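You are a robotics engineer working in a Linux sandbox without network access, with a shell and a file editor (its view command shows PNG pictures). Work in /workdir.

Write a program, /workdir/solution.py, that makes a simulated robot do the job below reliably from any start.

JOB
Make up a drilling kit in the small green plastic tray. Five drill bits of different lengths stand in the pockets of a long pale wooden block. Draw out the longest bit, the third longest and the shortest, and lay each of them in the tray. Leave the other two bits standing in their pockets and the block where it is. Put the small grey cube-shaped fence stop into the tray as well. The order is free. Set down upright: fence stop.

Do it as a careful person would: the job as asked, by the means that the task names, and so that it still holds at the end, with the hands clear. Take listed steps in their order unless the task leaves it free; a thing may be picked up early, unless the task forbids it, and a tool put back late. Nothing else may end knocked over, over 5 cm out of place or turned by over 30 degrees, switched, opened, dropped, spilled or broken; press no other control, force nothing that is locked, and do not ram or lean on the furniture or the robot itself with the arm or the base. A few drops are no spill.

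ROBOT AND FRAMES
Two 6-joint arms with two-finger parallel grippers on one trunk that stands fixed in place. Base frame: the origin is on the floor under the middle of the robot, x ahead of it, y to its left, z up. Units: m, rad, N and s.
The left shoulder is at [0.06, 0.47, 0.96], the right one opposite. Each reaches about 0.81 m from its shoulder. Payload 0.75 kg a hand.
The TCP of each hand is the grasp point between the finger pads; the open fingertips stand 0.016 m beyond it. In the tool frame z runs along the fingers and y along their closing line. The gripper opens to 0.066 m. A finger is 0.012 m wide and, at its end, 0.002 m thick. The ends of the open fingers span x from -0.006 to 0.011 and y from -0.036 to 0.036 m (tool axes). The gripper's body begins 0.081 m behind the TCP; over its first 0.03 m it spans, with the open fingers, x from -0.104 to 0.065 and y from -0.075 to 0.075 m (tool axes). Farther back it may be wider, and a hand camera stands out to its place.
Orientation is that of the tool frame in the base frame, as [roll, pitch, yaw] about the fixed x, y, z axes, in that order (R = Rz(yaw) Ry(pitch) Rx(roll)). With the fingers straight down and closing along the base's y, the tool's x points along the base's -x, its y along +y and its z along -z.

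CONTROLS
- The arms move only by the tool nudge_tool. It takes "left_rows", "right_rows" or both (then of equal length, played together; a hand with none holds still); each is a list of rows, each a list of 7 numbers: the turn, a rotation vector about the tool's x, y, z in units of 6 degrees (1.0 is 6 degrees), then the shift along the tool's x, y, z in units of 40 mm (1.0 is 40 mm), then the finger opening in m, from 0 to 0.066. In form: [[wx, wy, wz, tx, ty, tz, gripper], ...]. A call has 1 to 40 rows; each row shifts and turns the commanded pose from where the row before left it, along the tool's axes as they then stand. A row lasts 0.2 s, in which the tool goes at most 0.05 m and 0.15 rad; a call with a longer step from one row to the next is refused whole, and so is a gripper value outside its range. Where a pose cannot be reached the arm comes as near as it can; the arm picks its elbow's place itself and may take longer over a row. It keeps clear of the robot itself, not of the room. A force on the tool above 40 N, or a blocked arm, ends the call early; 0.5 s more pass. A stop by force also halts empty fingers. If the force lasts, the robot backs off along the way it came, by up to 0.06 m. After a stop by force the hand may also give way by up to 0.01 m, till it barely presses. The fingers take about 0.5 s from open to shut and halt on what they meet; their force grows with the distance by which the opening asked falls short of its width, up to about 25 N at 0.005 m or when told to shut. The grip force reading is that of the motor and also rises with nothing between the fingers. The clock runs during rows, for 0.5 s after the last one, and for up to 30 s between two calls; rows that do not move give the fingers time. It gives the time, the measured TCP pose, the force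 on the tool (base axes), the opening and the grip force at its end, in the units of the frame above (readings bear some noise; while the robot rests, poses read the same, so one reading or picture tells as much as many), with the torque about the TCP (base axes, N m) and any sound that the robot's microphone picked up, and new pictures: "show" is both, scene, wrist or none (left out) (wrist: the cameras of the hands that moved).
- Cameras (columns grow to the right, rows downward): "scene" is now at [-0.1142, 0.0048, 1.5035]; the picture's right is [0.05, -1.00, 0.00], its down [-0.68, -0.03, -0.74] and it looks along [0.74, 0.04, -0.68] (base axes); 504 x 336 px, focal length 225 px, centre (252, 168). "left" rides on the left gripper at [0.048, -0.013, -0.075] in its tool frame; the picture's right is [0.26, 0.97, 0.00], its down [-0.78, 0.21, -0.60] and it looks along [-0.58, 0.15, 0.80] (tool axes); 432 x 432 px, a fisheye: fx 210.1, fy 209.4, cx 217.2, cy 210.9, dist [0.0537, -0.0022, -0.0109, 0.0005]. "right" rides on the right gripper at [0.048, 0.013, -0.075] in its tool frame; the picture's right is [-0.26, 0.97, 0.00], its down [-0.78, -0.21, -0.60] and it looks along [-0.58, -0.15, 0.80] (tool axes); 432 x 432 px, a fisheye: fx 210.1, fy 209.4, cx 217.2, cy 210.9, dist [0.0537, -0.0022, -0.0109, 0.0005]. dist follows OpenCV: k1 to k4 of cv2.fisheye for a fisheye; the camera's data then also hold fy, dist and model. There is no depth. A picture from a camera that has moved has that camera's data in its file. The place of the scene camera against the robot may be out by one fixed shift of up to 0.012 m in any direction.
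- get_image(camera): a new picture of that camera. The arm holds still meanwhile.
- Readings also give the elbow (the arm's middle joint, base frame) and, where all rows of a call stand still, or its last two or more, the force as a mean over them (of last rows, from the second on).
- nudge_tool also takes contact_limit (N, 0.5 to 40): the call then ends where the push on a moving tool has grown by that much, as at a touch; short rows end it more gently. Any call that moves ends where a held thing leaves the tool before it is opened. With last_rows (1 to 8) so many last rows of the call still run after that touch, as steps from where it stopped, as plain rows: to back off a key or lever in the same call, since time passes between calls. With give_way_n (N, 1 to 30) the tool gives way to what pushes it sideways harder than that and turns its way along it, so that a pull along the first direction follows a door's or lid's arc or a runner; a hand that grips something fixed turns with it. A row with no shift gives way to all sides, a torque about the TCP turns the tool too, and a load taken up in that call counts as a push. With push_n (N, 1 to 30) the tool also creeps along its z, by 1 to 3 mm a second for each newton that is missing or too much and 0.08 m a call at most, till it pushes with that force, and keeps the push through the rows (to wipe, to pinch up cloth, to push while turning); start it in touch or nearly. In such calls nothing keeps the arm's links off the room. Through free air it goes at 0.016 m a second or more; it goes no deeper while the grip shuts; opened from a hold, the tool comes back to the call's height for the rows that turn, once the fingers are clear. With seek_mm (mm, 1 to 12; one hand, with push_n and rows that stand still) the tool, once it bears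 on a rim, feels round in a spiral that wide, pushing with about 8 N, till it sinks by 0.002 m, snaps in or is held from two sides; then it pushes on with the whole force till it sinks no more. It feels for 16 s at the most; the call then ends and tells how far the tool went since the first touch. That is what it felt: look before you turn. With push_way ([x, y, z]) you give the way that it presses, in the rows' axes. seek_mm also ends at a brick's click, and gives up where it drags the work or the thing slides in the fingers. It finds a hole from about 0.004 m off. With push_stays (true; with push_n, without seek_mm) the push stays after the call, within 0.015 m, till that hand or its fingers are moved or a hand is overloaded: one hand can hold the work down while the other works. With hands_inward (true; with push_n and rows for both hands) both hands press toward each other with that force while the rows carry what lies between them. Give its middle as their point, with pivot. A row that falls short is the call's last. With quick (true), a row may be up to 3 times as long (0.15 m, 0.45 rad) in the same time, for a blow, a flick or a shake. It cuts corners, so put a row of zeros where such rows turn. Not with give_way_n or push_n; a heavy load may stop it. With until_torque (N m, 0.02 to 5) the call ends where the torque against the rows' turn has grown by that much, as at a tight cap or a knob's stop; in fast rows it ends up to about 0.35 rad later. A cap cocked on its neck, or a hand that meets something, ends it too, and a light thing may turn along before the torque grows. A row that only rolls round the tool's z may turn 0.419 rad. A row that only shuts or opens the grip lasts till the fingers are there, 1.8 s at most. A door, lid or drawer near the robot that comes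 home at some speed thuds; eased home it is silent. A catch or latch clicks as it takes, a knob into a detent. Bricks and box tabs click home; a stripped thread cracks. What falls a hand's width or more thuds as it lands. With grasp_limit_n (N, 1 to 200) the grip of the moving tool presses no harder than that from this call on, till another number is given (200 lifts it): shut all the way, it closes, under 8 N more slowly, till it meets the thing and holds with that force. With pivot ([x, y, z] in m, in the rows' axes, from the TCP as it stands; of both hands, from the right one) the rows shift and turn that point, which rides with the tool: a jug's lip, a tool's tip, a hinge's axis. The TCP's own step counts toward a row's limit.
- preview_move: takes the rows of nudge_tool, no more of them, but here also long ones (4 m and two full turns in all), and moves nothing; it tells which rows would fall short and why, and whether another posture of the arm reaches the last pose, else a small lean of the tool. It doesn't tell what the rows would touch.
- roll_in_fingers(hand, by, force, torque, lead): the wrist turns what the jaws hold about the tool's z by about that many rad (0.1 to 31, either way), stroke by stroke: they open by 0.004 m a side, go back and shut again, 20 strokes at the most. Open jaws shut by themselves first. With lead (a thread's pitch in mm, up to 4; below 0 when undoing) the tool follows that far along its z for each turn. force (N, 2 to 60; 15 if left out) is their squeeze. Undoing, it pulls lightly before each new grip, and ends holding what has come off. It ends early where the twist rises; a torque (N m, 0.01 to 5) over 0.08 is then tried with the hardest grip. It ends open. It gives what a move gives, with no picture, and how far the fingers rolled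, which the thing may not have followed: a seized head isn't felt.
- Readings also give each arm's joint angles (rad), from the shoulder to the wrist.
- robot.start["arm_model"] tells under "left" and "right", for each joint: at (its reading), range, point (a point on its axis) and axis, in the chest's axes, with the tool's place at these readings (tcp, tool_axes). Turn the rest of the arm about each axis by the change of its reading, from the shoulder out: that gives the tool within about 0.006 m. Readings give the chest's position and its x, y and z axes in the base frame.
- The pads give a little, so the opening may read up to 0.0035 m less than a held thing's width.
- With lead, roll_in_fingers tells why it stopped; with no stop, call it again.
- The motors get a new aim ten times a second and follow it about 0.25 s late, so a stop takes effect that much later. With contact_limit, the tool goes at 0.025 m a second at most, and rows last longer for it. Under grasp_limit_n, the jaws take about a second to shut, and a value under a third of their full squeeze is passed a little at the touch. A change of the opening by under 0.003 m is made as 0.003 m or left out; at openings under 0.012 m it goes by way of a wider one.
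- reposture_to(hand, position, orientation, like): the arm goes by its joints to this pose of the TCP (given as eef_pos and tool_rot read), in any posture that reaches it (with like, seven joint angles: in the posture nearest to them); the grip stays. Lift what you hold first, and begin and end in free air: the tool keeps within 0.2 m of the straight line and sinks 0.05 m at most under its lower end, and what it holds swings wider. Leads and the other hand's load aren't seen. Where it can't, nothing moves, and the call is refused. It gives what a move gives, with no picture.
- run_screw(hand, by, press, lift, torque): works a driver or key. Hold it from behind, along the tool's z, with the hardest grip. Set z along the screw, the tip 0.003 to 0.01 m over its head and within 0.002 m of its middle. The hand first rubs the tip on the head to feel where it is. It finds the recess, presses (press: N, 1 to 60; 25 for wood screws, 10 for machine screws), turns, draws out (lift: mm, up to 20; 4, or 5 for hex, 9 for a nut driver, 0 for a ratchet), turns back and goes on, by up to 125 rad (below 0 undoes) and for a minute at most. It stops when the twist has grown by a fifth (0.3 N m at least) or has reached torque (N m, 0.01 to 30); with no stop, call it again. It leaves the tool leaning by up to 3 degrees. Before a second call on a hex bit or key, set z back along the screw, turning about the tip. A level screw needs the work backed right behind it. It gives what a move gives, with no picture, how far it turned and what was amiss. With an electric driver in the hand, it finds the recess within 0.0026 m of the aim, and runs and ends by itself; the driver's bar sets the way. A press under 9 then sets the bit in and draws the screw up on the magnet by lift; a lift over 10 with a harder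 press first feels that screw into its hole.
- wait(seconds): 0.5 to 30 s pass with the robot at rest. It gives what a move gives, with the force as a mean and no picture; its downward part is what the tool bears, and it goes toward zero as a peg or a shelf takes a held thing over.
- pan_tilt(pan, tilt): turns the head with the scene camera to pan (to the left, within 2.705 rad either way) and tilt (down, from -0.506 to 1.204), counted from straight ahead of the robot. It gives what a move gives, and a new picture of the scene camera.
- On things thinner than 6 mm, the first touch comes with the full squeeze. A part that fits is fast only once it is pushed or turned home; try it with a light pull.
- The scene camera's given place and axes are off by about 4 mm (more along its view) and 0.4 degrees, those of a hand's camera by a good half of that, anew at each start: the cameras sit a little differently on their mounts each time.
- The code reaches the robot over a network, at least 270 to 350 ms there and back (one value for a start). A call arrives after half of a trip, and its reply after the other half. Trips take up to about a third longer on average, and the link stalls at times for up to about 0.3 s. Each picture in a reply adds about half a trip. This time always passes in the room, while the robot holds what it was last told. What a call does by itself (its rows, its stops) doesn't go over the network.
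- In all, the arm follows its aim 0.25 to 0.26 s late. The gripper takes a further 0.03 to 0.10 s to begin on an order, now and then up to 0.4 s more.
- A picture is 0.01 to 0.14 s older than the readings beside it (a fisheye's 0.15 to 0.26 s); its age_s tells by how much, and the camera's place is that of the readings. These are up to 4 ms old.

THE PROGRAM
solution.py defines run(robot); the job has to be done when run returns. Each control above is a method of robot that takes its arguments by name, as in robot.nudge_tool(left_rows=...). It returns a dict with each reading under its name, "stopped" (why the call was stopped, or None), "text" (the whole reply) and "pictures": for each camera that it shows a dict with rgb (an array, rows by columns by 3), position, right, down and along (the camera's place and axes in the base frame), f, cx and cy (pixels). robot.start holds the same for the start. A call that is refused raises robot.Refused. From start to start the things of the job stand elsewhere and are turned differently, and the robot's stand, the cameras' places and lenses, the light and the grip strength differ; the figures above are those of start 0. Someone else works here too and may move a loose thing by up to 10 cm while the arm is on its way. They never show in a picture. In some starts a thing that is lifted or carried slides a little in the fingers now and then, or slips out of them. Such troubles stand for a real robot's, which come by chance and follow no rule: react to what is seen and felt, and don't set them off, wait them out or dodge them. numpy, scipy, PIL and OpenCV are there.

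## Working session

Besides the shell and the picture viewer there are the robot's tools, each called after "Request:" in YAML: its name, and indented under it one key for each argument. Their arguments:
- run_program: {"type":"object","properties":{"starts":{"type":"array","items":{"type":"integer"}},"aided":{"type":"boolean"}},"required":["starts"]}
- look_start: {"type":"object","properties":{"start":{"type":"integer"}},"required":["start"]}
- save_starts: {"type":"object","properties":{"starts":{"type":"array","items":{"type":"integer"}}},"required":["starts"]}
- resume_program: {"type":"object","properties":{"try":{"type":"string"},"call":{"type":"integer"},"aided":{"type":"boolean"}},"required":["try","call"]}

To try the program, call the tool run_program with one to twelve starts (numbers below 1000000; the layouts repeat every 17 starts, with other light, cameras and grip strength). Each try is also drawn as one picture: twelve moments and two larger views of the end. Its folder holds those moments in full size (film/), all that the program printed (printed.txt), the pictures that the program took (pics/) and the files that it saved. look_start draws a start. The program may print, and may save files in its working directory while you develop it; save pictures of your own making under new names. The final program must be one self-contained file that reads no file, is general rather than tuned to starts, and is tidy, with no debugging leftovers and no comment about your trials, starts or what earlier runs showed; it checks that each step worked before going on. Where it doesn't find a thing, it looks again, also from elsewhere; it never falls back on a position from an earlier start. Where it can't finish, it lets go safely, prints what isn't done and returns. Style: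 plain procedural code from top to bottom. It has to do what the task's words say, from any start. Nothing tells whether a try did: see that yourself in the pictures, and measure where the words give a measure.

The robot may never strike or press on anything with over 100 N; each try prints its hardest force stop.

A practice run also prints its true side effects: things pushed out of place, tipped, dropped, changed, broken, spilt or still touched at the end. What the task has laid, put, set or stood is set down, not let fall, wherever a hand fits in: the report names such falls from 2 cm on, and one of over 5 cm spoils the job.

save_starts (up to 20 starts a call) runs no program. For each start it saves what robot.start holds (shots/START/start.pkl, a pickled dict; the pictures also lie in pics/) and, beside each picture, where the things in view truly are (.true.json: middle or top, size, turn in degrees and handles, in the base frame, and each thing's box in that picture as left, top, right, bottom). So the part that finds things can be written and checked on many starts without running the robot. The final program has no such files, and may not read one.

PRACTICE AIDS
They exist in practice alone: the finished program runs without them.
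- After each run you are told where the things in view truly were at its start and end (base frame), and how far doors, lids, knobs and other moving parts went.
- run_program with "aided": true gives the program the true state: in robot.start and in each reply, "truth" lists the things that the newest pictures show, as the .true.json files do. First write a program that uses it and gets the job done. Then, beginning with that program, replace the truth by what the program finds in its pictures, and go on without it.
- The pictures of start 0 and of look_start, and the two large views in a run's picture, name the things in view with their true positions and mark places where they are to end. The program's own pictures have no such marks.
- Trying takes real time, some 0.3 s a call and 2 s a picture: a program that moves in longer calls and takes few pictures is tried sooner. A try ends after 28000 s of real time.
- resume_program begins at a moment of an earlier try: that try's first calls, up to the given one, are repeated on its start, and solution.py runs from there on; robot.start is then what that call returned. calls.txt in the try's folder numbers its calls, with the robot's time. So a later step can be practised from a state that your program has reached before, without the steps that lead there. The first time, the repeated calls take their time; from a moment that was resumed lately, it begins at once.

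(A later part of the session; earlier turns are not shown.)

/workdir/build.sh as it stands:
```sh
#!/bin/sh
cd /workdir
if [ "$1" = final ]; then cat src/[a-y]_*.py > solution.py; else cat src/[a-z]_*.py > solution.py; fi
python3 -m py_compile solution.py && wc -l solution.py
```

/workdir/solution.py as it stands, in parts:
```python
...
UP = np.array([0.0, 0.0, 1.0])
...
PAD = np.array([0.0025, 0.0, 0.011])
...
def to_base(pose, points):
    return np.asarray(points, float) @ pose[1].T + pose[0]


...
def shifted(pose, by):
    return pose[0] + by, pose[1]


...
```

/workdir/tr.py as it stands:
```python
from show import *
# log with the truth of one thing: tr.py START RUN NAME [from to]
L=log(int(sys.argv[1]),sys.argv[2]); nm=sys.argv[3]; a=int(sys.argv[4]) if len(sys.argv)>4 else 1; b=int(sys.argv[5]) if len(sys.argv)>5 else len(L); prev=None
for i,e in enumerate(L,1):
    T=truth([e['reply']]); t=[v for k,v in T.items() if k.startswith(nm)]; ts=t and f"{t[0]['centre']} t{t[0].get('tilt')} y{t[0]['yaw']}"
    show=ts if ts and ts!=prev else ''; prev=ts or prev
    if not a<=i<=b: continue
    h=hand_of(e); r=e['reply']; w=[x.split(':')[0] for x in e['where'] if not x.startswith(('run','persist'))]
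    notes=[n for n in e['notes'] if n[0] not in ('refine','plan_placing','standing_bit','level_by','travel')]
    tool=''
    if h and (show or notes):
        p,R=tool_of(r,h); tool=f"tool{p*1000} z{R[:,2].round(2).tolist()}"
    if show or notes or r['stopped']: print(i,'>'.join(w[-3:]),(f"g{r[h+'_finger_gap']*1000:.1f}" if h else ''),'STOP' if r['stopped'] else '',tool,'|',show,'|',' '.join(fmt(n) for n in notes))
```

Request:
run_program:
  starts: [1005,1009,279,212,219,144,183,276,1010,1014,152,177]
  aided: true

```text
start 1005: the program ran to its end; ended at 392 s after 176 calls; force stops 0; side effects: none; picture: runs/036_start1005/film.png
truly, at the start (base frame, m): 10 mm drill bit middle [0.573, 0.12, 0.924], turned -135.0 degrees; kit tray top [0.495, -0.028, 0.866], turned -45.0 degrees; 6 mm drill bit middle [0.615, 0.163, 0.912], turned -135.0 degrees; 4 mm drill bit middle [0.658, 0.205, 0.906], turned -135.0 degrees; fence stop middle [0.627, -0.211, 0.884], turned -32.0 degrees; kit tray middle [0.495, -0.028, 0.877], turned -45.0 degrees; 8 mm drill bit middle [0.594, 0.141, 0.918], turned -135.0 degrees; drill bit block middle [0.615, 0.163, 0.872], turned -135.0 degrees; 5 mm drill bit middle [0.636, 0.184, 0.909], turned -135.0 degrees
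truly, at the end (base frame, m): 10 mm drill bit middle [0.515, 0.002, 0.87], turned 55.0 degrees; kit tray top [0.495, -0.028, 0.866], turned -45.0 degrees; 6 mm drill bit middle [0.489, -0.014, 0.869], turned 65.0 degrees; 4 mm drill bit middle [0.442, -0.033, 0.868], turned 30.0 degrees; fence stop middle [0.51, -0.074, 0.887], turned -61.0 degrees
The kit is made up.
calls 176 pictures 36

start 1009: the program ran to its end; ended at 407 s after 177 calls; force stops 0; side effects: none; picture: runs/036_start1009/film.png
truly, at the start (base frame, m): 10 mm drill bit middle [0.467, 0.085, 0.924], turned -135.0 degrees; kit tray top [0.389, -0.064, 0.866], turned -45.0 degrees; 6 mm drill bit middle [0.509, 0.127, 0.912], turned -135.0 degrees; 4 mm drill bit middle [0.552, 0.17, 0.906], turned -135.0 degrees; fence stop middle [0.535, -0.165, 0.884], turned 139.0 degrees; kit tray middle [0.389, -0.063, 0.877], turned -45.0 degrees; 8 mm drill bit middle [0.488, 0.106, 0.918], turned -135.0 degrees; 5 mm drill bit middle [0.53, 0.149, 0.909], turned -135.0 degrees; drill bit block middle [0.509, 0.127, 0.872], turned -135.0 degrees
truly, at the end (base frame, m): 10 mm drill bit middle [0.404, -0.032, 0.87], turned 50.0 degrees; kit tray top [0.389, -0.063, 0.866], turned -45.0 degrees; 6 mm drill bit middle [0.373, -0.038, 0.869], turned 55.0 degrees; 4 mm drill bit middle [0.351, -0.066, 0.869], turned 40.0 degrees; fence stop middle [0.413, -0.109, 0.887], turned -130.0 degrees
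call 28 STOPPED stopped in row 7 (right hand): the held thing left the tool; the commanded pose is now the measured one ['bring_each:1520', 'persist:1509', 'bring:1482', 'take:1476', 'pick_up:1382', 'rise:873', 'move_to:855', 'travel:841']
Trouble: the fence stop has slipped out of the fingers.
The kit is made up.
calls 177 pictures 36

start 279: the program ran to its end; ended at 482 s after 211 calls; force stops 0; side effects: none; picture: runs/036_start279/film.png
truly, at the start (base frame, m): 10 mm drill bit middle [0.537, 0.085, 0.924], turned -135.0 degrees; kit tray top [0.46, -0.064, 0.866], turned -45.0 degrees; 6 mm drill bit middle [0.58, 0.127, 0.912], turned -135.0 degrees; 4 mm drill bit middle [0.622, 0.17, 0.906], turned -135.0 degrees; fence stop middle [0.608, -0.221, 0.884], turned -29.0 degrees; kit tray middle [0.459, -0.063, 0.877], turned -45.0 degrees; 8 mm drill bit middle [0.559, 0.106, 0.918], turned -135.0 degrees; drill bit block middle [0.58, 0.127, 0.872], turned -135.0 degrees; 5 mm drill bit middle [0.601, 0.149, 0.909], turned -135.0 degrees
truly, at the end (base frame, m): 10 mm drill bit middle [0.476, -0.03, 0.87], turned 51.0 degrees; kit tray top [0.458, -0.062, 0.866], turned -45.0 degrees; 6 mm drill bit middle [0.441, -0.037, 0.869], turned 45.0 degrees; 4 mm drill bit middle [0.415, -0.053, 0.868], turned 46.0 degrees; fence stop middle [0.475, -0.108, 0.887], turned -63.0 degrees
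call 31 STOPPED stopped in row 9 (right hand): the held thing left the tool; the commanded pose is now the measured one ['bring_each:1520', 'persist:1509', 'bring:1482', 'put_in_tray:1287', 'carry_over:1267', 'travel:841']
Trouble: the fence stop has slipped out of the fingers.
call 53 STOPPED stopped in row 10 (right hand): the held thing left the tool; the commanded pose is now the measured one ['bring_each:1520', 'persist:1509', 'bring:1482', 'put_in_tray:1287', 'carry_over:1267', 'travel:841']
Trouble: the fence stop has slipped out of the fingers.
The kit is made up.
calls 211 pictures 41

start 212: the program ran to its end; ended at 408 s after 170 calls; force stops 0; side effects: none; picture: runs/036_start212/film.png
truly, at the start (base frame, m): 10 mm drill bit middle [0.537, 0.014, 0.924], turned -135.0 degrees; kit tray top [0.46, -0.134, 0.866], turned -45.0 degrees; fence stop middle [0.658, -0.178, 0.884], turned -105.0 degrees; kit tray middle [0.459, -0.134, 0.877], turned -45.0 degrees; drill bit block middle [0.58, 0.057, 0.872], turned -135.0 degrees
truly, at the end (base frame, m): 10 mm drill bit middle [0.472, -0.107, 0.87], turned 50.0 degrees; kit tray top [0.46, -0.134, 0.866], turned -45.0 degrees; 6 mm drill bit middle [0.439, -0.113, 0.869], turned 49.0 degrees; 4 mm drill bit middle [0.415, -0.128, 0.868], turned 50.0 degrees; fence stop middle [0.478, -0.181, 0.887], turned -65.0 degrees
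The kit is made up.
calls 170 pictures 34

start 219: the program ran to its end; ended at 370 s after 163 calls; force stops 0; side effects: none; picture: runs/036_start219/film.png
truly, at the start (base frame, m): 10 mm drill bit middle [0.502, 0.12, 0.924], turned -135.0 degrees; kit tray top [0.424, -0.028, 0.866], turned -45.0 degrees; 6 mm drill bit middle [0.544, 0.163, 0.912], turned -135.0 degrees; 4 mm drill bit middle [0.587, 0.205, 0.906], turned -135.0 degrees; fence stop middle [0.575, -0.131, 0.884], turned 154.0 degrees; 8 mm drill bit middle [0.523, 0.142, 0.918], turned -135.0 degrees; 5 mm drill bit middle [0.566, 0.184, 0.909], turned -135.0 degrees; kit tray middle [0.424, -0.028, 0.877], turned -45.0 degrees; drill bit block middle [0.544, 0.163, 0.872], turned -135.0 degrees
truly, at the end (base frame, m): 10 mm drill bit middle [0.44, -0.007, 0.87], turned 55.0 degrees; kit tray top [0.424, -0.028, 0.866], turned -45.0 degrees; 6 mm drill bit middle [0.399, -0.008, 0.869], turned 54.0 degrees; 4 mm drill bit middle [0.373, -0.028, 0.868], turned 40.0 degrees; fence stop middle [0.448, -0.073, 0.887], turned 118.0 degrees
The kit is made up.
calls 163 pictures 34

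start 144: the program ran to its end; ended at 387 s after 166 calls; force stops 0; side effects: none; picture: runs/036_start144/film.png
truly, at the start (base frame, m): 10 mm drill bit middle [0.537, 0.014, 0.924], turned -135.0 degrees; kit tray top [0.46, -0.134, 0.866], turned -45.0 degrees; 6 mm drill bit middle [0.58, 0.057, 0.912], turned -135.0 degrees; 4 mm drill bit middle [0.622, 0.099, 0.906], turned -135.0 degrees; fence stop middle [0.658, -0.178, 0.884], turned -105.0 degrees; 8 mm drill bit middle [0.559, 0.035, 0.918], turned -135.0 degrees; kit tray middle [0.459, -0.134, 0.877], turned -45.0 degrees; 5 mm drill bit middle [0.601, 0.078, 0.909], turned -135.0 degrees; drill bit block middle [0.58, 0.057, 0.872], turned -135.0 degrees
truly, at the end (base frame, m): 10 mm drill bit middle [0.475, -0.102, 0.87], turned 50.0 degrees; kit tray top [0.46, -0.134, 0.866], turned -45.0 degrees; 6 mm drill bit middle [0.441, -0.112, 0.869], turned 45.0 degrees; 4 mm drill bit middle [0.412, -0.131, 0.868], turned 43.0 degrees; fence stop middle [0.478, -0.185, 0.887], turned -60.0 degrees
The kit is made up.
calls 166 pictures 34

start 183: the program ran to its end; ended at 404 s after 184 calls; force stops 0; side effects: none; picture: runs/036_start183/film.png
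truly, at the start (base frame, m): 10 mm drill bit middle [0.608, 0.085, 0.924], turned -135.0 degrees; kit tray top [0.53, -0.063, 0.866], turned -45.0 degrees; 6 mm drill bit middle [0.651, 0.127, 0.912], turned -135.0 degrees; 4 mm drill bit middle [0.693, 0.17, 0.906], turned -135.0 degrees; fence stop middle [0.66, -0.146, 0.884], turned 147.0 degrees; kit tray middle [0.53, -0.063, 0.877], turned -45.0 degrees; 8 mm drill bit middle [0.629, 0.106, 0.918], turned -135.0 degrees; drill bit block middle [0.651, 0.127, 0.872], turned -135.0 degrees; 5 mm drill bit middle [0.672, 0.149, 0.909], turned -135.0 degrees
truly, at the end (base frame, m): 10 mm drill bit middle [0.548, -0.03, 0.87], turned 59.0 degrees; kit tray top [0.53, -0.063, 0.866], turned -45.0 degrees; 6 mm drill bit middle [0.512, -0.04, 0.869], turned 60.0 degrees; 4 mm drill bit middle [0.484, -0.059, 0.868], turned 55.0 degrees; fence stop middle [0.55, -0.107, 0.887], turned 120.0 degrees
The kit is made up.
calls 184 pictures 36

start 276: the program ran to its end; ended at 405 s after 189 calls; force stops 0; side effects: none; picture: runs/036_start276/film.png
truly, at the start (base frame, m): 10 mm drill bit middle [0.573, 0.12, 0.924], turned -135.0 degrees; kit tray top [0.495, -0.028, 0.866], turned -45.0 degrees; 6 mm drill bit middle [0.615, 0.163, 0.912], turned -135.0 degrees; 4 mm drill bit middle [0.658, 0.205, 0.906], turned -135.0 degrees; fence stop middle [0.582, -0.165, 0.884], turned -3.0 degrees; kit tray middle [0.495, -0.028, 0.877], turned -45.0 degrees; 8 mm drill bit middle [0.594, 0.141, 0.918], turned -135.0 degrees; drill bit block middle [0.615, 0.163, 0.872], turned -135.0 degrees; 5 mm drill bit middle [0.636, 0.184, 0.909], turned -135.0 degrees
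truly, at the end (base frame, m): 10 mm drill bit middle [0.515, 0.009, 0.87], turned 56.0 degrees; kit tray top [0.495, -0.028, 0.866], turned -45.0 degrees; 6 mm drill bit middle [0.49, -0.008, 0.869], turned 60.0 degrees; 4 mm drill bit middle [0.448, -0.02, 0.868], turned 50.0 degrees; fence stop middle [0.515, -0.075, 0.887], turned 29.0 degrees
Trouble: the fence stop is no longer where it was.
The kit is made up.
calls 189 pictures 37

start 1010: the program ran to its end; ended at 394 s after 176 calls; force stops 0; side effects: none; picture: runs/036_start1010/film.png
truly, at the start (base frame, m): 10 mm drill bit middle [0.537, 0.085, 0.924], turned -135.0 degrees; kit tray top [0.46, -0.064, 0.866], turned -45.0 degrees; 4 mm drill bit middle [0.622, 0.17, 0.906], turned -135.0 degrees; fence stop middle [0.608, -0.221, 0.884], turned -29.0 degrees; kit tray middle [0.459, -0.063, 0.877], turned -45.0 degrees; 8 mm drill bit middle [0.559, 0.106, 0.918], turned -135.0 degrees; drill bit block middle [0.58, 0.127, 0.872], turned -135.0 degrees
truly, at the end (base frame, m): 10 mm drill bit middle [0.474, -0.031, 0.87], turned 50.0 degrees; kit tray top [0.46, -0.064, 0.866], turned -45.0 degrees; 6 mm drill bit middle [0.442, -0.041, 0.869], turned 45.0 degrees; 4 mm drill bit middle [0.422, -0.056, 0.868], turned 45.0 degrees; fence stop middle [0.476, -0.111, 0.887], turned -61.0 degrees
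The kit is made up.
calls 176 pictures 35

start 1014: the program ran to its end; ended at 370 s after 172 calls; force stops 0; side effects: none; picture: runs/036_start1014/film.png
truly, at the start (base frame, m): 10 mm drill bit middle [0.502, 0.05, 0.924], turned -135.0 degrees; kit tray top [0.424, -0.099, 0.866], turned -45.0 degrees; fence stop middle [0.664, -0.124, 0.884], turned -25.0 degrees; kit tray middle [0.424, -0.099, 0.877], turned -45.0 degrees; 8 mm drill bit middle [0.523, 0.071, 0.918], turned -135.0 degrees; drill bit block middle [0.544, 0.092, 0.872], turned -135.0 degrees
truly, at the end (base frame, m): 10 mm drill bit middle [0.437, -0.069, 0.87], turned 51.0 degrees; kit tray top [0.424, -0.099, 0.866], turned -45.0 degrees; 6 mm drill bit middle [0.403, -0.077, 0.869], turned 50.0 degrees; 4 mm drill bit middle [0.378, -0.091, 0.868], turned 45.0 degrees; fence stop middle [0.443, -0.146, 0.887], turned -64.0 degrees
The kit is made up.
calls 172 pictures 35

start 152: the program ran to its end; ended at 403 s after 178 calls; force stops 0; side effects: none; picture: runs/036_start152/film.png
truly, at the start (base frame, m): 10 mm drill bit middle [0.573, 0.05, 0.924], turned -135.0 degrees; kit tray top [0.495, -0.099, 0.866], turned -45.0 degrees; 6 mm drill bit middle [0.615, 0.092, 0.912], turned -135.0 degrees; 4 mm drill bit middle [0.658, 0.134, 0.906], turned -135.0 degrees; fence stop middle [0.635, -0.158, 0.884], turned -47.0 degrees; kit tray middle [0.495, -0.099, 0.877], turned -45.0 degrees; 8 mm drill bit middle [0.594, 0.071, 0.918], turned -135.0 degrees; drill bit block middle [0.615, 0.092, 0.872], turned -135.0 degrees; 5 mm drill bit middle [0.636, 0.113, 0.909], turned -135.0 degrees
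truly, at the end (base frame, m): 10 mm drill bit middle [0.507, -0.07, 0.87], turned 51.0 degrees; kit tray top [0.495, -0.099, 0.866], turned -45.0 degrees; 6 mm drill bit middle [0.474, -0.079, 0.869], turned 50.0 degrees; 4 mm drill bit middle [0.447, -0.094, 0.868], turned 45.0 degrees; fence stop middle [0.514, -0.146, 0.887], turned -62.0 degrees
The kit is made up.
calls 178 pictures 35

start 177: the program ran to its end; ended at 406 s after 187 calls; force stops 0; side effects: none; picture: runs/036_start177/film.png
truly, at the start (base frame, m): 10 mm drill bit middle [0.537, 0.085, 0.924], turned -135.0 degrees; kit tray top [0.46, -0.064, 0.866], turned -45.0 degrees; fence stop middle [0.608, -0.221, 0.884], turned -29.0 degrees; kit tray middle [0.459, -0.063, 0.877], turned -45.0 degrees; 8 mm drill bit middle [0.559, 0.106, 0.918], turned -135.0 degrees; drill bit block middle [0.58, 0.127, 0.872], turned -135.0 degrees
truly, at the end (base frame, m): 10 mm drill bit middle [0.473, -0.033, 0.87], turned 51.0 degrees; kit tray top [0.46, -0.063, 0.866], turned -45.0 degrees; 6 mm drill bit middle [0.443, -0.041, 0.869], turned 45.0 degrees; 4 mm drill bit middle [0.421, -0.056, 0.868], turned 45.0 degrees; fence stop middle [0.476, -0.11, 0.887], turned -62.0 degrees
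The kit is made up.
calls 187 pictures 37
```

```bash
cd /workdir && python3 tr.py 279 036 fence 20 85 | cut -c1-230; python3 tr.py 279 036 "kit tray" 20 85 | grep -v '|  |' | cut -c1-200; python3 t87.py stop 036; python3 tr.py 1005 036 fence 30 50 | cut -c1-230
```

```text
25 take>pick_up>look g66.0  tool[ 604.2 -230.5  959.4] z[0.21, 0.37, -0.91] |  | refit_stop[ 611.9 -219.2  864.8]-30,[0. 0.]
27 pick_up>grasp>set_gap g49.1  tool[ 607.6 -218.8  901.7] z[0.21, 0.37, -0.91] | [0.606, -0.22, 0.884] t0 y-29.0 | 
28 rise>move_to>travel g49.1  tool[ 604.3 -220.1  948.9] z[0.19, 0.37, -0.91] | [0.603, -0.221, 0.931] t1 y-29.0 | 
29 rise>move_to>travel g49.1  tool[ 605.5 -219.8  957.3] z[0.2, 0.37, -0.91] | [0.604, -0.221, 0.939] t0 y-29.0 | 
30 take>pick_up>look g49.1  tool[ 605.5 -219.7  957.8] z[0.2, 0.37, -0.91] | [0.604, -0.221, 0.94] t0 y-29.0 | refit_stop[ 608.8 -219.1  919.2]-31,[0. 0.] fit_held_stop[ 608.8 -219.1  919.2]-31,[0. 0.]
31 put_in_tray>carry_over>travel g0.0 STOP tool[ 507.6 -136.6  962.9] z[0.21, 0.37, -0.9] | [0.533, -0.172, 0.884] t0 y-29.0 | 
36 find_stop>look_at>look g65.7  tool[ 443.  -182.1  998. ] z[0.46, 0.35, -0.82] |  | fit_stop[ 537.1 -170.5  863.2]-30,[0. 0.]
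41 find_stop>look_at>look g65.7  tool[ 466.5 -213.6  994.9] z[0.47, 0.31, -0.82] |  | fit_stop[ 537.6 -169.6  863.9]-31,[0. 0.] fit_tray[468.5 -59.  862. ]-46,[ 0.5 -0.1] plan_grip
47 take>pick_up>look g65.7  tool[ 526.6 -162.6  959.7] z[0.29, -0.16, -0.94] |  | refit_stop[ 535.9 -169.2  861.2]-28,[0. 0.]
49 pick_up>grasp>set_gap g40.8  tool[ 531.9 -168.1  896.1] z[0.29, -0.16, -0.94] | [0.536, -0.169, 0.884] t0 y-28.0 | 
50 rise>move_to>travel g40.8  tool[ 532.  -167.4  945.3] z[0.27, -0.17, -0.95] | [0.536, -0.168, 0.933] t1 y-28.0 | 
51 rise>move_to>travel g40.8  tool[ 532.6 -167.7  954.9] z[0.29, -0.16, -0.94] | [0.537, -0.169, 0.943] t0 y-28.0 | 
52 take>pick_up>look g40.8  tool[ 532.5 -167.7  955.1] z[0.29, -0.16, -0.94] | [0.536, -0.169, 0.943] t0 y-28.0 | refit_stop[ 540.  -166.8  921.2]-29,[0. 0.] fit_held_stop[ 540.  -166.8  921.2]-29,[0. 0.]
53 put_in_tray>carry_over>travel g0.0 STOP tool[ 480.7 -113.6  948.7] z[0.28, -0.08, -0.96] | [0.469, -0.101, 0.887] t1 y-51.0 | 
58 find_stop>look_at>look g66.0  tool[ 422.2 -167.   998.6] z[0.44, 0.37, -0.82] |  | fit_stop[476.3 -97.7 867.9]-53,[0. 0.] fit_tray[464.9 -57.6 861.9]-48,[0.  0.4] plan_grip
64 take>pick_up>look g66.0  tool[ 461.7 -106.1  961.9] z[0.33, 0.26, -0.91] |  | refit_stop[474.2 -98.4 866.7]-52,[0. 0.]
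66 pick_up>grasp>set_gap g49.1  tool[471.  -99.2 901.9] z[0.33, 0.26, -0.91] | [0.469, -0.1, 0.887] t1 y-51.0 | 
67 rise>move_to>travel g49.1  tool[470.5 -99.4 952.9] z[0.32, 0.25, -0.91] | [0.469, -0.1, 0.938] t1 y-51.0 | 
68 rise>move_to>travel g49.1  tool[471.5 -97.7 960.1] z[0.33, 0.27, -0.91] | [0.47, -0.098, 0.945] t1 y-51.0 | 
69 take>pick_up>look g49.1  tool[471.4 -97.6 961.1] z[0.33, 0.27, -0.9] | [0.47, -0.098, 0.946] t1 y-51.0 | refit_stop[476.2 -96.5 924.8]-53,[0. 0.] fit_held_stop[476.2 -96.5 924.8]-53,[0. 0.]
70 put_in_tray>carry_over>travel g49.1  tool[ 476.9 -108.7  962.7] z[0.37, 0.2, -0.91] | [0.475, -0.109, 0.948] t1 y-62.0 | 
71 bring>put_in_tray>look g49.1  tool[ 477.  -108.5  962.9] z[0.37, 0.2, -0.91] | [0.476, -0.109, 0.949] t1 y-62.0 | refit_stop[ 481.2 -107.2  927. ]-63,[0. 0.] fit_held_stop[ 481.2 -107.2  927. ]-63,[0. 0.] fit_tray[466.1 -59.1 8
72 set_down>move_to>travel g49.1  tool[ 474.6 -110.2  906.2] z[0.38, 0.17, -0.91] | [0.473, -0.11, 0.892] t2 y-62.0 | 
73 set_down>touch_down>travel g49.1  tool[ 476.2 -108.4  902.2] z[0.39, 0.17, -0.9] | [0.475, -0.108, 0.888] t2 y-63.0 | 
74 put_in_tray>set_down>set_gap g60.2  tool[ 475.9 -108.5  895.7] z[0.38, 0.17, -0.91] | [0.475, -0.108, 0.887] t1 y-63.0 | 
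80 find_stop>look_at>look g66.0  tool[ 416.1 -161.1  997.2] z[0.43, 0.38, -0.82] |  | fit_stop[ 482.4 -103.7  867.2]-67,[0. 0.] fit_tray[464.6 -55.7 864.1]-49,[ 0.6 -0.9]
31 put_in_tray>carry_over>travel g0.0 STOP tool[ 507.6 -136.6  962.9] z[0.21, 0.37, -0.9] | [0.458, -0.062, 0.877] t1 y-45.0 | 
036_start1005 44 fence err [-3.5 -1.5 -0.4] tilt 4 w 49 gap 49.0 padz 26 foot 52 
036_start1009 48 fence err [-6.5  0.3  1.1] tilt 3 w 49 gap 49.3 padz 27 foot 57 
036_start1010 34 fence err [-0.4 -1.7 -1.4] tilt 2 w 49 gap 49.3 padz 30 foot 57 
036_start1014 39 fence err [-5.9 -0.2  2.7] tilt 4 w 49 gap 49.0 padz 24 foot 57 
036_start144 32 fence err [-2.1 -1.5  0.7] tilt 1 w 49 gap 49.3 padz 26 foot 63 
036_start152 34 fence err [-2.5  0.1  0.1] tilt 1 w 49 gap 49.3 padz 41 foot 55 
036_start177 34 fence err [-0.4 -0.6 -2.3] tilt 1 w 49 gap 49.3 padz 25 foot 65 
036_start183 38 fence err [-2.4  3.8  0.2] tilt 2 w 49 gap 49.1 padz 27 foot 61 
036_start212 34 fence err [-4.3 -0.8  0.7] tilt 0 w 49 gap 49.3 padz 24 foot 65 
036_start219 34 fence err [ 3.   5.6 -3.5] tilt 1 w 49 gap 49.3 padz 27 foot 52 
036_start276 54 fence err [0.2 1.7 1.2] tilt 3 w 41 gap 40.7 padz 28 foot 52 
036_start279 71 fence err [-2.3 -0.2 -0.9] tilt 1 w 49 gap 49.1 padz 25 foot 66 
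31 take>pick_up>look g66.0  tool[ 619.1 -225.3  963. ] z[0.23, 0.45, -0.86] |  | refit_stop[ 639.2 -215.3  869.6]-30,[0. 0.]
36 take>pick_up>look g66.0  tool[ 623.  -224.7  962.3] z[0.22, 0.46, -0.86] |  | refit_stop[ 640.1 -215.7  869.1]-30,[0. 0.]
39 pick_up>grasp>set_gap g49.0  tool[ 633.  -213.8  908.3] z[0.22, 0.46, -0.86] | [0.626, -0.211, 0.884] t0 y-32.0 | 
40 rise>move_to>travel g49.0  tool[ 613.1 -222.   956.3] z[0.21, 0.45, -0.87] | [0.607, -0.22, 0.932] t1 y-32.0 | 
41 rise>move_to>travel g49.0  tool[ 612.4 -222.2  966. ] z[0.22, 0.46, -0.86] | [0.606, -0.22, 0.942] t0 y-32.0 | 
42 take>pick_up>look g49.0  tool[ 612.3 -222.3  966.1] z[0.22, 0.46, -0.86] |  | refit_stop[ 619.2 -227.7  925.2]-31,[0. 0.] fit_held_stop[ 619.2 -227.7  925.2]-31,[0. 0.]
43 put_in_tray>carry_over>travel g49.0  tool[516.8 -79.2 952.3] z[0.39, 0.25, -0.88] | [0.511, -0.071, 0.937] t4 y-62.0 | 
44 bring>put_in_tray>look g49.0  tool[516.  -79.6 951.1] z[0.39, 0.25, -0.89] | [0.51, -0.072, 0.936] t4 y-62.0 | refit_stop[522.6 -80.5 912.9]-61,[0. 0.] fit_held_stop[522.6 -80.5 912.9]-61,[0. 0.] fit_tray[504.4 -35.1 858.4]-46,
45 set_down>move_to>travel g49.0  tool[517.2 -83.5 913.6] z[0.41, 0.25, -0.88] | [0.51, -0.075, 0.898] t4 y-62.0 | 
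46 set_down>move_to>travel g49.0  tool[516.4 -84.1 908.1] z[0.41, 0.25, -0.88] | [0.509, -0.075, 0.893] t4 y-62.0 | 
47 set_down>touch_down>travel g49.0  tool[517.2 -84.1 903.7] z[0.41, 0.25, -0.88] | [0.51, -0.075, 0.888] t5 y-62.0 | 
48 put_in_tray>set_down>set_gap g60.0  tool[517.  -84.7 899. ] z[0.4, 0.24, -0.88] | [0.51, -0.074, 0.887] t1 y-61.0 | 
```

```bash
cd /workdir && grep -H "slipped\|Not done" runs/0{04,08,12,15,16,27,28,31,32,35,36}_*/printed.txt | cut -c1-200 | uniq -c
```

```text
      1 runs/008_start122/printed.txt:Not done: the fence stop is not known to stand in the tray.
      1 runs/008_start124/printed.txt:Not done: the fence stop is not known to stand in the tray; the longest bit is not known to lie in the tray; the third longest bit is not known to lie in the tray; the sh
      1 runs/008_start127/printed.txt:Not done: the fence stop is not known to stand in the tray.
      1 runs/012_start135/printed.txt:Not done: the fence stop is not known to stand in the tray.
      1 runs/012_start140/printed.txt:Not done: the fence stop is not known to stand in the tray.
      1 runs/028_start178/printed.txt:Trouble: the fence stop has slipped out of the fingers.
      1 runs/028_start180/printed.txt:Not done: the fence stop is not known to rest in the tray as it should.
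      1 runs/032_start1005/printed.txt:Trouble: the fence stop has slipped out of the fingers.
      1 runs/032_start1009/printed.txt:Trouble: the fence stop has slipped out of the fingers.
      1 runs/035_start1005/printed.txt:Trouble: the fence stop has slipped out of the fingers.
      1 runs/035_start1005/printed.txt:Not done: the fence stop is not known to rest in the tray as it should.
      1 runs/036_start1009/printed.txt:Trouble: the fence stop has slipped out of the fingers.
      2 runs/036_start279/printed.txt:Trouble: the fence stop has slipped out of the fingers.
```

```bash
cd /workdir && ./build.sh && cat >> solution.py <<'E'

_tool_over = tool_over; _n = [0]
def tool_over(cell, hand, spot, height):
    if height == 0:
        _n[0] += 1
        if _n[0] in (1, 3): height = -0.028
    return _tool_over(cell, hand, spot, height)
_plan_grip = plan_grip
def plan_grip(cell, hand, thing):
    p = _plan_grip(cell, hand, thing)
    if p and thing['pocket'] is None and to_base(p[0], PAD)[2] < 0.03 and abs(p[0][1][0, 1]) > 0.7:
        return shifted(p[0], 0.014 * UP), p[1]
    return p
E
python3 -m py_compile solution.py
```

```text
1609 solution.py
```

Request:
run_program:
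  starts: [144,177,183]
  aided: true

```text
start 144: the program ran to its end; ended at 410 s after 177 calls; force stops 0; side effects: none; picture: runs/037_start144/film.png
truly, at the start (base frame, m): 10 mm drill bit middle [0.537, 0.014, 0.924], turned -135.0 degrees; kit tray top [0.46, -0.134, 0.866], turned -45.0 degrees; 6 mm drill bit middle [0.58, 0.057, 0.912], turned -135.0 degrees; 4 mm drill bit middle [0.622, 0.099, 0.906], turned -135.0 degrees; fence stop middle [0.658, -0.178, 0.884], turned -105.0 degrees; 8 mm drill bit middle [0.559, 0.035, 0.918], turned -135.0 degrees; kit tray middle [0.459, -0.134, 0.877], turned -45.0 degrees; 5 mm drill bit middle [0.601, 0.078, 0.909], turned -135.0 degrees; drill bit block middle [0.58, 0.057, 0.872], turned -135.0 degrees
truly, at the end (base frame, m): 10 mm drill bit middle [0.474, -0.103, 0.87], turned 50.0 degrees; kit tray top [0.461, -0.135, 0.866], turned -45.0 degrees; 6 mm drill bit middle [0.445, -0.116, 0.869], turned 45.0 degrees; 4 mm drill bit middle [0.416, -0.131, 0.868], turned 45.0 degrees; fence stop middle [0.486, -0.185, 0.888], turned -58.0 degrees
Trouble: something is in the way of the right hand.
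Trouble: something is in the way of the left hand.
The kit is made up.
calls 177 pictures 36

start 177: the program ran to its end; ended at 399 s after 188 calls; force stops 0; side effects: none; picture: runs/037_start177/film.png
truly, at the start (base frame, m): 10 mm drill bit middle [0.537, 0.085, 0.924], turned -135.0 degrees; kit tray top [0.46, -0.064, 0.866], turned -45.0 degrees; fence stop middle [0.608, -0.221, 0.884], turned -29.0 degrees; kit tray middle [0.459, -0.063, 0.877], turned -45.0 degrees; 8 mm drill bit middle [0.559, 0.106, 0.918], turned -135.0 degrees; drill bit block middle [0.58, 0.127, 0.872], turned -135.0 degrees
truly, at the end (base frame, m): 10 mm drill bit middle [0.472, -0.029, 0.87], turned 50.0 degrees; kit tray top [0.451, -0.059, 0.866], turned -45.0 degrees; 6 mm drill bit middle [0.442, -0.038, 0.869], turned 55.0 degrees; 4 mm drill bit middle [0.411, -0.058, 0.868], turned 40.0 degrees; fence stop middle [0.472, -0.109, 0.887], turned -27.0 degrees
Trouble: something is in the way of the right hand.
Trouble: something is in the way of the left hand.
The kit is made up.
calls 188 pictures 36

start 183: the program ran to its end; ended at 410 s after 194 calls; force stops 0; side effects: none; picture: runs/037_start183/film.png
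truly, at the start (base frame, m): 10 mm drill bit middle [0.608, 0.085, 0.924], turned -135.0 degrees; kit tray top [0.53, -0.063, 0.866], turned -45.0 degrees; 6 mm drill bit middle [0.651, 0.127, 0.912], turned -135.0 degrees; 4 mm drill bit middle [0.693, 0.17, 0.906], turned -135.0 degrees; fence stop middle [0.66, -0.146, 0.884], turned 147.0 degrees; kit tray middle [0.53, -0.063, 0.877], turned -45.0 degrees; 8 mm drill bit middle [0.629, 0.106, 0.918], turned -135.0 degrees; drill bit block middle [0.651, 0.127, 0.872], turned -135.0 degrees; 5 mm drill bit middle [0.672, 0.149, 0.909], turned -135.0 degrees
truly, at the end (base frame, m): 10 mm drill bit middle [0.538, -0.035, 0.87], turned 53.0 degrees; kit tray top [0.526, -0.055, 0.866], turned -48.0 degrees; 6 mm drill bit middle [0.499, -0.04, 0.869], turned 61.0 degrees; 4 mm drill bit middle [0.475, -0.051, 0.868], turned 56.0 degrees; fence stop middle [0.544, -0.104, 0.887], turned 128.0 degrees
Trouble: something is in the way of the right hand.
Trouble: something is in the way of the left hand.
The kit is made up.
calls 194 pictures 37
```

```bash
cd /workdir && python3 t87.py stop 037; python3 show.py 177 27 48 037 | cut -c1-220; python3 tr.py 177 037 "kit tray" 1 190 | grep -v '|  |' | cut -c1-200;  python3 tr.py 177 037 fence 27 50 | cut -c1-200; python3 tr.py 183 037 "kit tray" 1 190 | grep -v '|  |' | cut -c1-200
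```

```text
037_start144 32 fence err [-1.9 -0.9  0.4] tilt 1 w 49 gap 49.3 padz 40 foot 63 
037_start144 37 fence err [-1.9  4.  -0.3] tilt 2 w 49 gap 49.3 padz 39 foot 61 
037_start177 37 fence err [ 0.6 -0.5  0.7] tilt 1 w 49 gap 49.3 padz 39 foot 62 
037_start177 44 fence err [-1.5 -0.7  2.4] tilt 3 w 49 gap 49.3 padz 39 foot 62 
037_start183 39 fence err [-2.5  4.4  1. ] tilt 3 w 49 gap 49.1 padz 41 foot 66 
037_start183 44 fence err [-1.9  5.2  1.1] tilt 2 w 49 gap 49.1 padz 41 foot 59 
27 pick_up:1366>move_to>travel g66  miss[-0.2 -0.5  0.2] 
28 take:1476>pick_up>look g66  refit_stop[ 613.5 -218.2  863.5]-31,[0. 0.] (176, 0.94)
29 pick_up:1373>move_to>travel g66  miss[ 1.8 -0.4  6.7] 
30 pick_up:1373>move_to>travel g66  miss[0.8 0.5 1.9] 
31 pick_up:1373>move_to>travel g66  miss[-0.6  0.4 -1.7] 
32 pick_up:1377>grasp>set_gap g49   
33 rise:873>move_to>travel g49  miss[  0.2   0.5 -11.1] 
34 rise:873>move_to>travel g49  miss[ 0.3 -0.4  0.7] 
35 take:1476>pick_up>look g49  refit_stop[ 602.6 -223.6  920.8]-31,[0. 0.] fit_held_stop[ 602.6 -223.6  920.8]-31,[0. 0.] (146, 1.0)
36 put_in_tray:1287>carry_over>travel g49  miss[ 0.5 -0.9  4.4] 
37 bring:1482>put_in_tray>look g49  refit_stop[ 486.6 -113.2  923.9]-33,[0. 0.] fit_held_stop[ 486.6 -113.2  923.9]-33,[0. 0.] fit_tray[464.6 -60.1 862.6]-45,[0.3 0.1] level_by[465.3 -60.  861.2]-45,[0.1 0.1] (146, 0.99)
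38 set_down:1274>move_to>travel g49  miss[ 2.6  3.2 18.4] 
39 set_down:1274>move_to>travel g49  miss[ 2.9  3.9 19. ] 
40 set_down:1274>move_to>ease_off g49   
41 rise:873>move_to>travel g49  miss[ 2.2 -1.6 -6.8] 
42 rise:873>move_to>travel g49  miss[-0.9  1.7  4.3] 
43 put_in_tray:1287>carry_over>travel g49  miss[ 0.6 -1.   2.2] 
44 bring:1482>put_in_tray>look g49  refit_stop[ 486.3 -114.9  922.8]-30,[0. 0.] fit_held_stop[ 486.3 -114.9  922.8]-30,[0. 0.] fit_tray[463.2 -61.6 860. ]-44,[0.3 1.3] level_by[466.1 -56.3 861.3]-45,[0.1 0.3] (146, 1.0)
45 set_down:1274>move_to>travel g49  miss[-0.1  0.7  2.9] 
46 set_down:1274>move_to>travel g49  miss[-0.7  0.4 -0.6] 
47 set_down:1278>touch_down>travel g49  miss[0.6 1.4 2.8] 
48 put_in_tray:1297>set_down>set_gap g60   
1 park_both>park>swing_to g66.0  tool[ 252.   553.3 1116.8] z[0.15, -0.01, -0.99] | [0.459, -0.063, 0.877] t1 y-45.0 | 
38 set_down>move_to>travel g49.3  tool[ 484.4 -110.6  916. ] z[0.22, 0.39, -0.89] | [0.46, -0.063, 0.877] t1 y-45.0 | 
96 set_down>move_to>travel g8.5  tool[441.9 -19.  879.3] z[0.52, -0.44, -0.74] | [0.459, -0.063, 0.877] t1 y-45.0 | 
98 put_in_tray>set_down>set_gap g18.0  tool[440.8 -20.2 878.9] z[0.52, -0.44, -0.73] | [0.458, -0.064, 0.877] t1 y-45.0 | 
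99 rise>move_to>travel g19.5  tool[433.3 -14.6 880.4] z[0.48, -0.38, -0.79] | [0.451, -0.059, 0.877] t1 y-45.0 | 
28 take>pick_up>look g66.0  tool[ 603.9 -229.7  971.9] z[0.2, 0.38, -0.91] |  | refit_stop[ 613.5 -218.2  863.5]-31,[0. 0.]
32 pick_up>grasp>set_gap g49.3  tool[ 609.5 -218.9  913.1] z[0.2, 0.37, -0.91] | [0.608, -0.22, 0.884] t0 y-30.0 | 
33 rise>move_to>travel g49.3  tool[ 599.1 -223.3  959.5] z[0.19, 0.36, -0.91] | [0.597, -0.225, 0.93] t1 y-29.0 | 
34 rise>move_to>travel g49.3  tool[ 598.8 -224.6  970.1] z[0.2, 0.37, -0.91] | [0.597, -0.226, 0.941] t0 y-30.0 | 
35 take>pick_up>look g49.3  tool[ 598.8 -224.6  970.5] z[0.2, 0.37, -0.91] |  | refit_stop[ 602.6 -223.6  920.8]-31,[0. 0.] fit_held_stop[ 602.6 -223.6  920.8]-31,[0. 0.]
36 put_in_tray>carry_over>travel g49.3  tool[ 482.4 -115.4  973.2] z[0.21, 0.36, -0.91] | [0.481, -0.117, 0.944] t1 y-31.0 | 
37 bring>put_in_tray>look g49.3  tool[ 482.2 -115.5  973.3] z[0.21, 0.36, -0.91] |  | refit_stop[ 486.6 -113.2  923.9]-33,[0. 0.] fit_held_stop[ 486.6 -113.2  923.9]-33,[0. 0.] fit_tray[464.6 -60.1 86
38 set_down>move_to>travel g49.3  tool[ 484.4 -110.6  916. ] z[0.22, 0.39, -0.89] | [0.483, -0.112, 0.887] t1 y-29.0 | 
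41 rise>move_to>travel g49.3  tool[ 485.8 -111.2 1030.6] z[0.22, 0.39, -0.9] | [0.485, -0.113, 1.002] t1 y-29.0 | 
42 rise>move_to>travel g49.3  tool[ 483.1 -108.5 1041.3] z[0.23, 0.4, -0.89] | [0.482, -0.11, 1.012] t1 y-29.0 | 
43 put_in_tray>carry_over>travel g49.3  tool[ 482.5 -114.7  974.5] z[0.2, 0.37, -0.91] | [0.481, -0.118, 0.946] t3 y-29.0 | 
44 bring>put_in_tray>look g49.3  tool[ 482.3 -114.6  974. ] z[0.2, 0.37, -0.91] | [0.48, -0.118, 0.946] t3 y-29.0 | refit_stop[ 486.3 -114.9  922.8]-30,[0. 0.] fit_held_stop[ 486.3 -114.9  922.8]-30,[
45 set_down>move_to>travel g49.3  tool[ 482.3 -110.2  927.9] z[0.19, 0.36, -0.91] | [0.48, -0.113, 0.899] t3 y-27.0 | 
46 set_down>move_to>travel g49.3  tool[ 481.6 -110.6  924.1] z[0.18, 0.35, -0.92] | [0.479, -0.114, 0.895] t4 y-27.0 | 
47 set_down>touch_down>travel g49.3  tool[ 482.7 -109.8  917.2] z[0.18, 0.36, -0.92] | [0.48, -0.113, 0.889] t4 y-27.0 | 
48 put_in_tray>set_down>set_gap g60.2  tool[ 482.5 -111.   913.9] z[0.18, 0.36, -0.92] | [0.481, -0.113, 0.887] t1 y-27.0 | 
1 park_both>park>swing_to g66.0  tool[ 252.8  550.8 1116.6] z[0.16, -0.0, -0.99] | [0.53, -0.063, 0.877] t1 y-45.0 | 
100 set_down>move_to>travel g8.6  tool[515.9 -19.7 878.3] z[0.48, -0.34, -0.81] | [0.531, -0.064, 0.877] t1 y-45.0 | 
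103 put_in_tray>set_down>travel g8.6  tool[517.5 -20.4 878. ] z[0.5, -0.34, -0.8] | [0.532, -0.064, 0.877] t1 y-45.0 | 
105 rise>move_to>travel g19.6  tool[514.9  -9.8 879.3] z[0.46, -0.29, -0.84] | [0.528, -0.054, 0.877] t1 y-48.0 | 
106 rise>move_to>ease_off g19.6  tool[514.9  -9.3 879.7] z[0.46, -0.29, -0.84] | [0.528, -0.053, 0.877] t1 y-49.0 | 
177 put_in_tray>set_down>set_gap g13.2  tool[464.1 -36.5 880.8] z[0.4, -0.23, -0.89] | [0.526, -0.055, 0.877] t1 y-48.0 | 
```

```bash
cd /workdir && ./build.sh final && awk 'length>120' solution.py; python3 - <<'E'
import ast,re,collections
src=open('solution.py').read(); t=ast.parse(src)
names=collections.Counter(n.id for n in ast.walk(t) if isinstance(n,ast.Name) and isinstance(n.ctx,ast.Load))
top=[n.name for n in t.body if isinstance(n,(ast.FunctionDef,ast.ClassDef))]+[x.id for n in t.body if isinstance(n,ast.Assign) for tg in n.targets for x in ast.walk(tg) if isinstance(x,ast.Name)]
print('unused top', [n for n in top if not names[n]])
for f in ast.walk(t):
    if isinstance(f,ast.FunctionDef):
        st={n.id for n in ast.walk(f) if isinstance(n,ast.Name) and isinstance(n.ctx,ast.Store)}|{a.arg for a in f.args.args}
        ld={n.id for n in ast.walk(f) if isinstance(n,ast.Name) and isinstance(n.ctx,ast.Load)}
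        if st-ld-{'_'}: print(f.name,st-ld)
print(re.findall(r'(?i)truth|open\(|pickle|debug|trial|start \d',src))
E
diff old/solution_v5_final.py solution.py; md5sum solution.py; cp solution.py old/solution_v7_final.py; rm -rf old/src_v7; cp -r src old/src_v7
```

```text
1559 solution.py
unused top ['run']
[]
417c417
<     """The tray in a hand camera's picture, at a guess or else within one of some reaches of it, or None."""
---
>     """The tray in a hand camera's picture, within the first that will do of some reaches of a guess, or None."""
421c421
<     slack = np.array([0.01, 0.01, 0.005, 2 * DEG, 2 * DEG, 4 * DEG]) * (1 if reaches else 0.4)
---
>     slack = np.array([0.01, 0.01, 0.005, 2 * DEG, 2 * DEG, 4 * DEG]) * reaches[0] / 0.036
429c429
<             shifts = grid(span(reach, reach / 12), span(reach, reach / 12), span(0.012, 0.012))
---
>             shifts = grid(span(reach, reach / 12), span(reach, reach / 12), span(reaches[0] / 3, 0.012))
653a654,658
> def fit_held_stop(view, guess):
>     """The stop's body in the fingers, between which it may have slid down from a guess; or None."""
>     return refit_stop(view, *stop_starts(view, [shifted(guess, -drop * UP) for drop in (0, 0.01, 0.02)], 1))
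> 
> 
838a844,850
> def ease_off(cell, hand):
>     """Bring an arm's aim back to where the arm is, so that it no longer presses on what it has met."""
>     arm, rest = cell[hand], read_joints(cell, hand) - (LAG_RISING + LAG_FALLING) / 2
>     play(cell, hand, list(np.linspace(arm['aim'], rest, 5)[1:]))
>     arm['ways'] = np.zeros(6)
> 
> 
848a861
>             ease_off(cell, hand)
899a913,921
> def past_load(view, tool, load):
>     """The same view with a hand's load masked out. The stop's place in the fingers is first brought up to date."""
>     if load['thing']['pocket'] is None:
>         pose = fit_held_stop(view, chain(tool, load['held']))
>         if pose:
>             load['held'] = to_local(tool, pose[0]), load['held'][1]
>     return hide(view, to_base(chain(tool, load['held']), box_corners(load['thing']['size'])), 8)
> 
> 
913,915c935
<     if arm['load']:
<         view = hide(view, to_base(chain(tool, arm['load']['held']), box_corners(arm['load']['thing']['size'])), 8)
<     return view
---
>     return past_load(view, tool, arm['load']) if arm['load'] else view
1201c1221
<     """The tool's pose at which to put a load down, or None if there is no room. All is in the tray's frame.
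---
>     """The pose in which to let go of a load, or None if there is no room. All is in the tray's frame.
1225,1226c1245,1246
<             costs = 100 * astray - 1000 * np.minimum(rooms, 0.008) - outward @ axes @ level[1][:, 2]
<             options += [(costs[i] + 1.5 * effort((place + shifts[i], axes)), chain((place + shifts[i], axes), level))
---
>             costs = 100 * astray - 1000 * np.minimum(rooms, 0.01) - outward @ axes @ level[1][:, 2]
>             options += [(costs[i] + 1.5 * effort((place + shifts[i], axes)), (place + shifts[i], axes))
1229c1249
<             return cheapest(options)
---
>             return chain(cheapest(options), chain(level, load['held']))
1232a1253,1257
> def tool_over(cell, hand, spot, height):
>     """The tool's pose that holds its load at a height over a pose in the tray's frame."""
>     return tool_for(chain(cell['tray'], shifted(spot, height * UP)), cell[hand]['load']['held'])
> 
> 
1234c1259
<     """Carry a hand's load over a free spot at one of some places. Gives the tool's pose for putting it down there."""
---
>     """Carry a hand's load over a free spot at one of some places. Gives the pose that it is to have there."""
1239c1264,1266
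<     over, tool = chain(cell['tray'], shifted(spot, OVER_RIM * UP)), hand_pose(cell, hand)
---
>     over = tool_over(cell, hand, spot, OVER_RIM)
>     rise(cell, hand, over[0][2])
>     tool = hand_pose(cell, hand)
1246c1273
<     load, down = cell[hand]['load'], chain(cell['tray'], spot)
---
>     load, down = cell[hand]['load'], tool_over(cell, hand, spot, 0)
1252,1253c1279
<     position, axes = chain(spot, load['held'])
<     load['thing'].update(pose=(np.append(position[:2], TRAY_FLOOR), about_z(bearing(axes[:, 0]))), put=True)
---
>     load['thing'].update(pose=(np.append(spot[0][:2], TRAY_FLOOR), about_z(bearing(spot[1][:, 0]))), put=True)
1263c1289
<     tray = fit_tray(view, cell['tray'])
---
>     tray = fit_tray(view, cell['tray'], 0.015)
1266c1292
<         go_over(cell, hand, chain(cell['tray'], shifted(spot, OVER_RIM * UP)))
---
>         go_over(cell, hand, tool_over(cell, hand, spot, OVER_RIM))
1268c1294
<         tray = fit_tray(view, cell['tray'])
---
>         tray = fit_tray(view, cell['tray'], 0.015)
1327c1353
<     """Find a thing that stands or lies on the bench or in the tray, grip it and lift it. Gives the hand."""
---
>     """Find a thing on the bench or in the tray, grip it, lift it and see how it hangs. Gives the hand."""
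1356a1383
>     look(cell, hand)
18acf4e3b7ec0815d3e733bda5b0c286  solution.py
```

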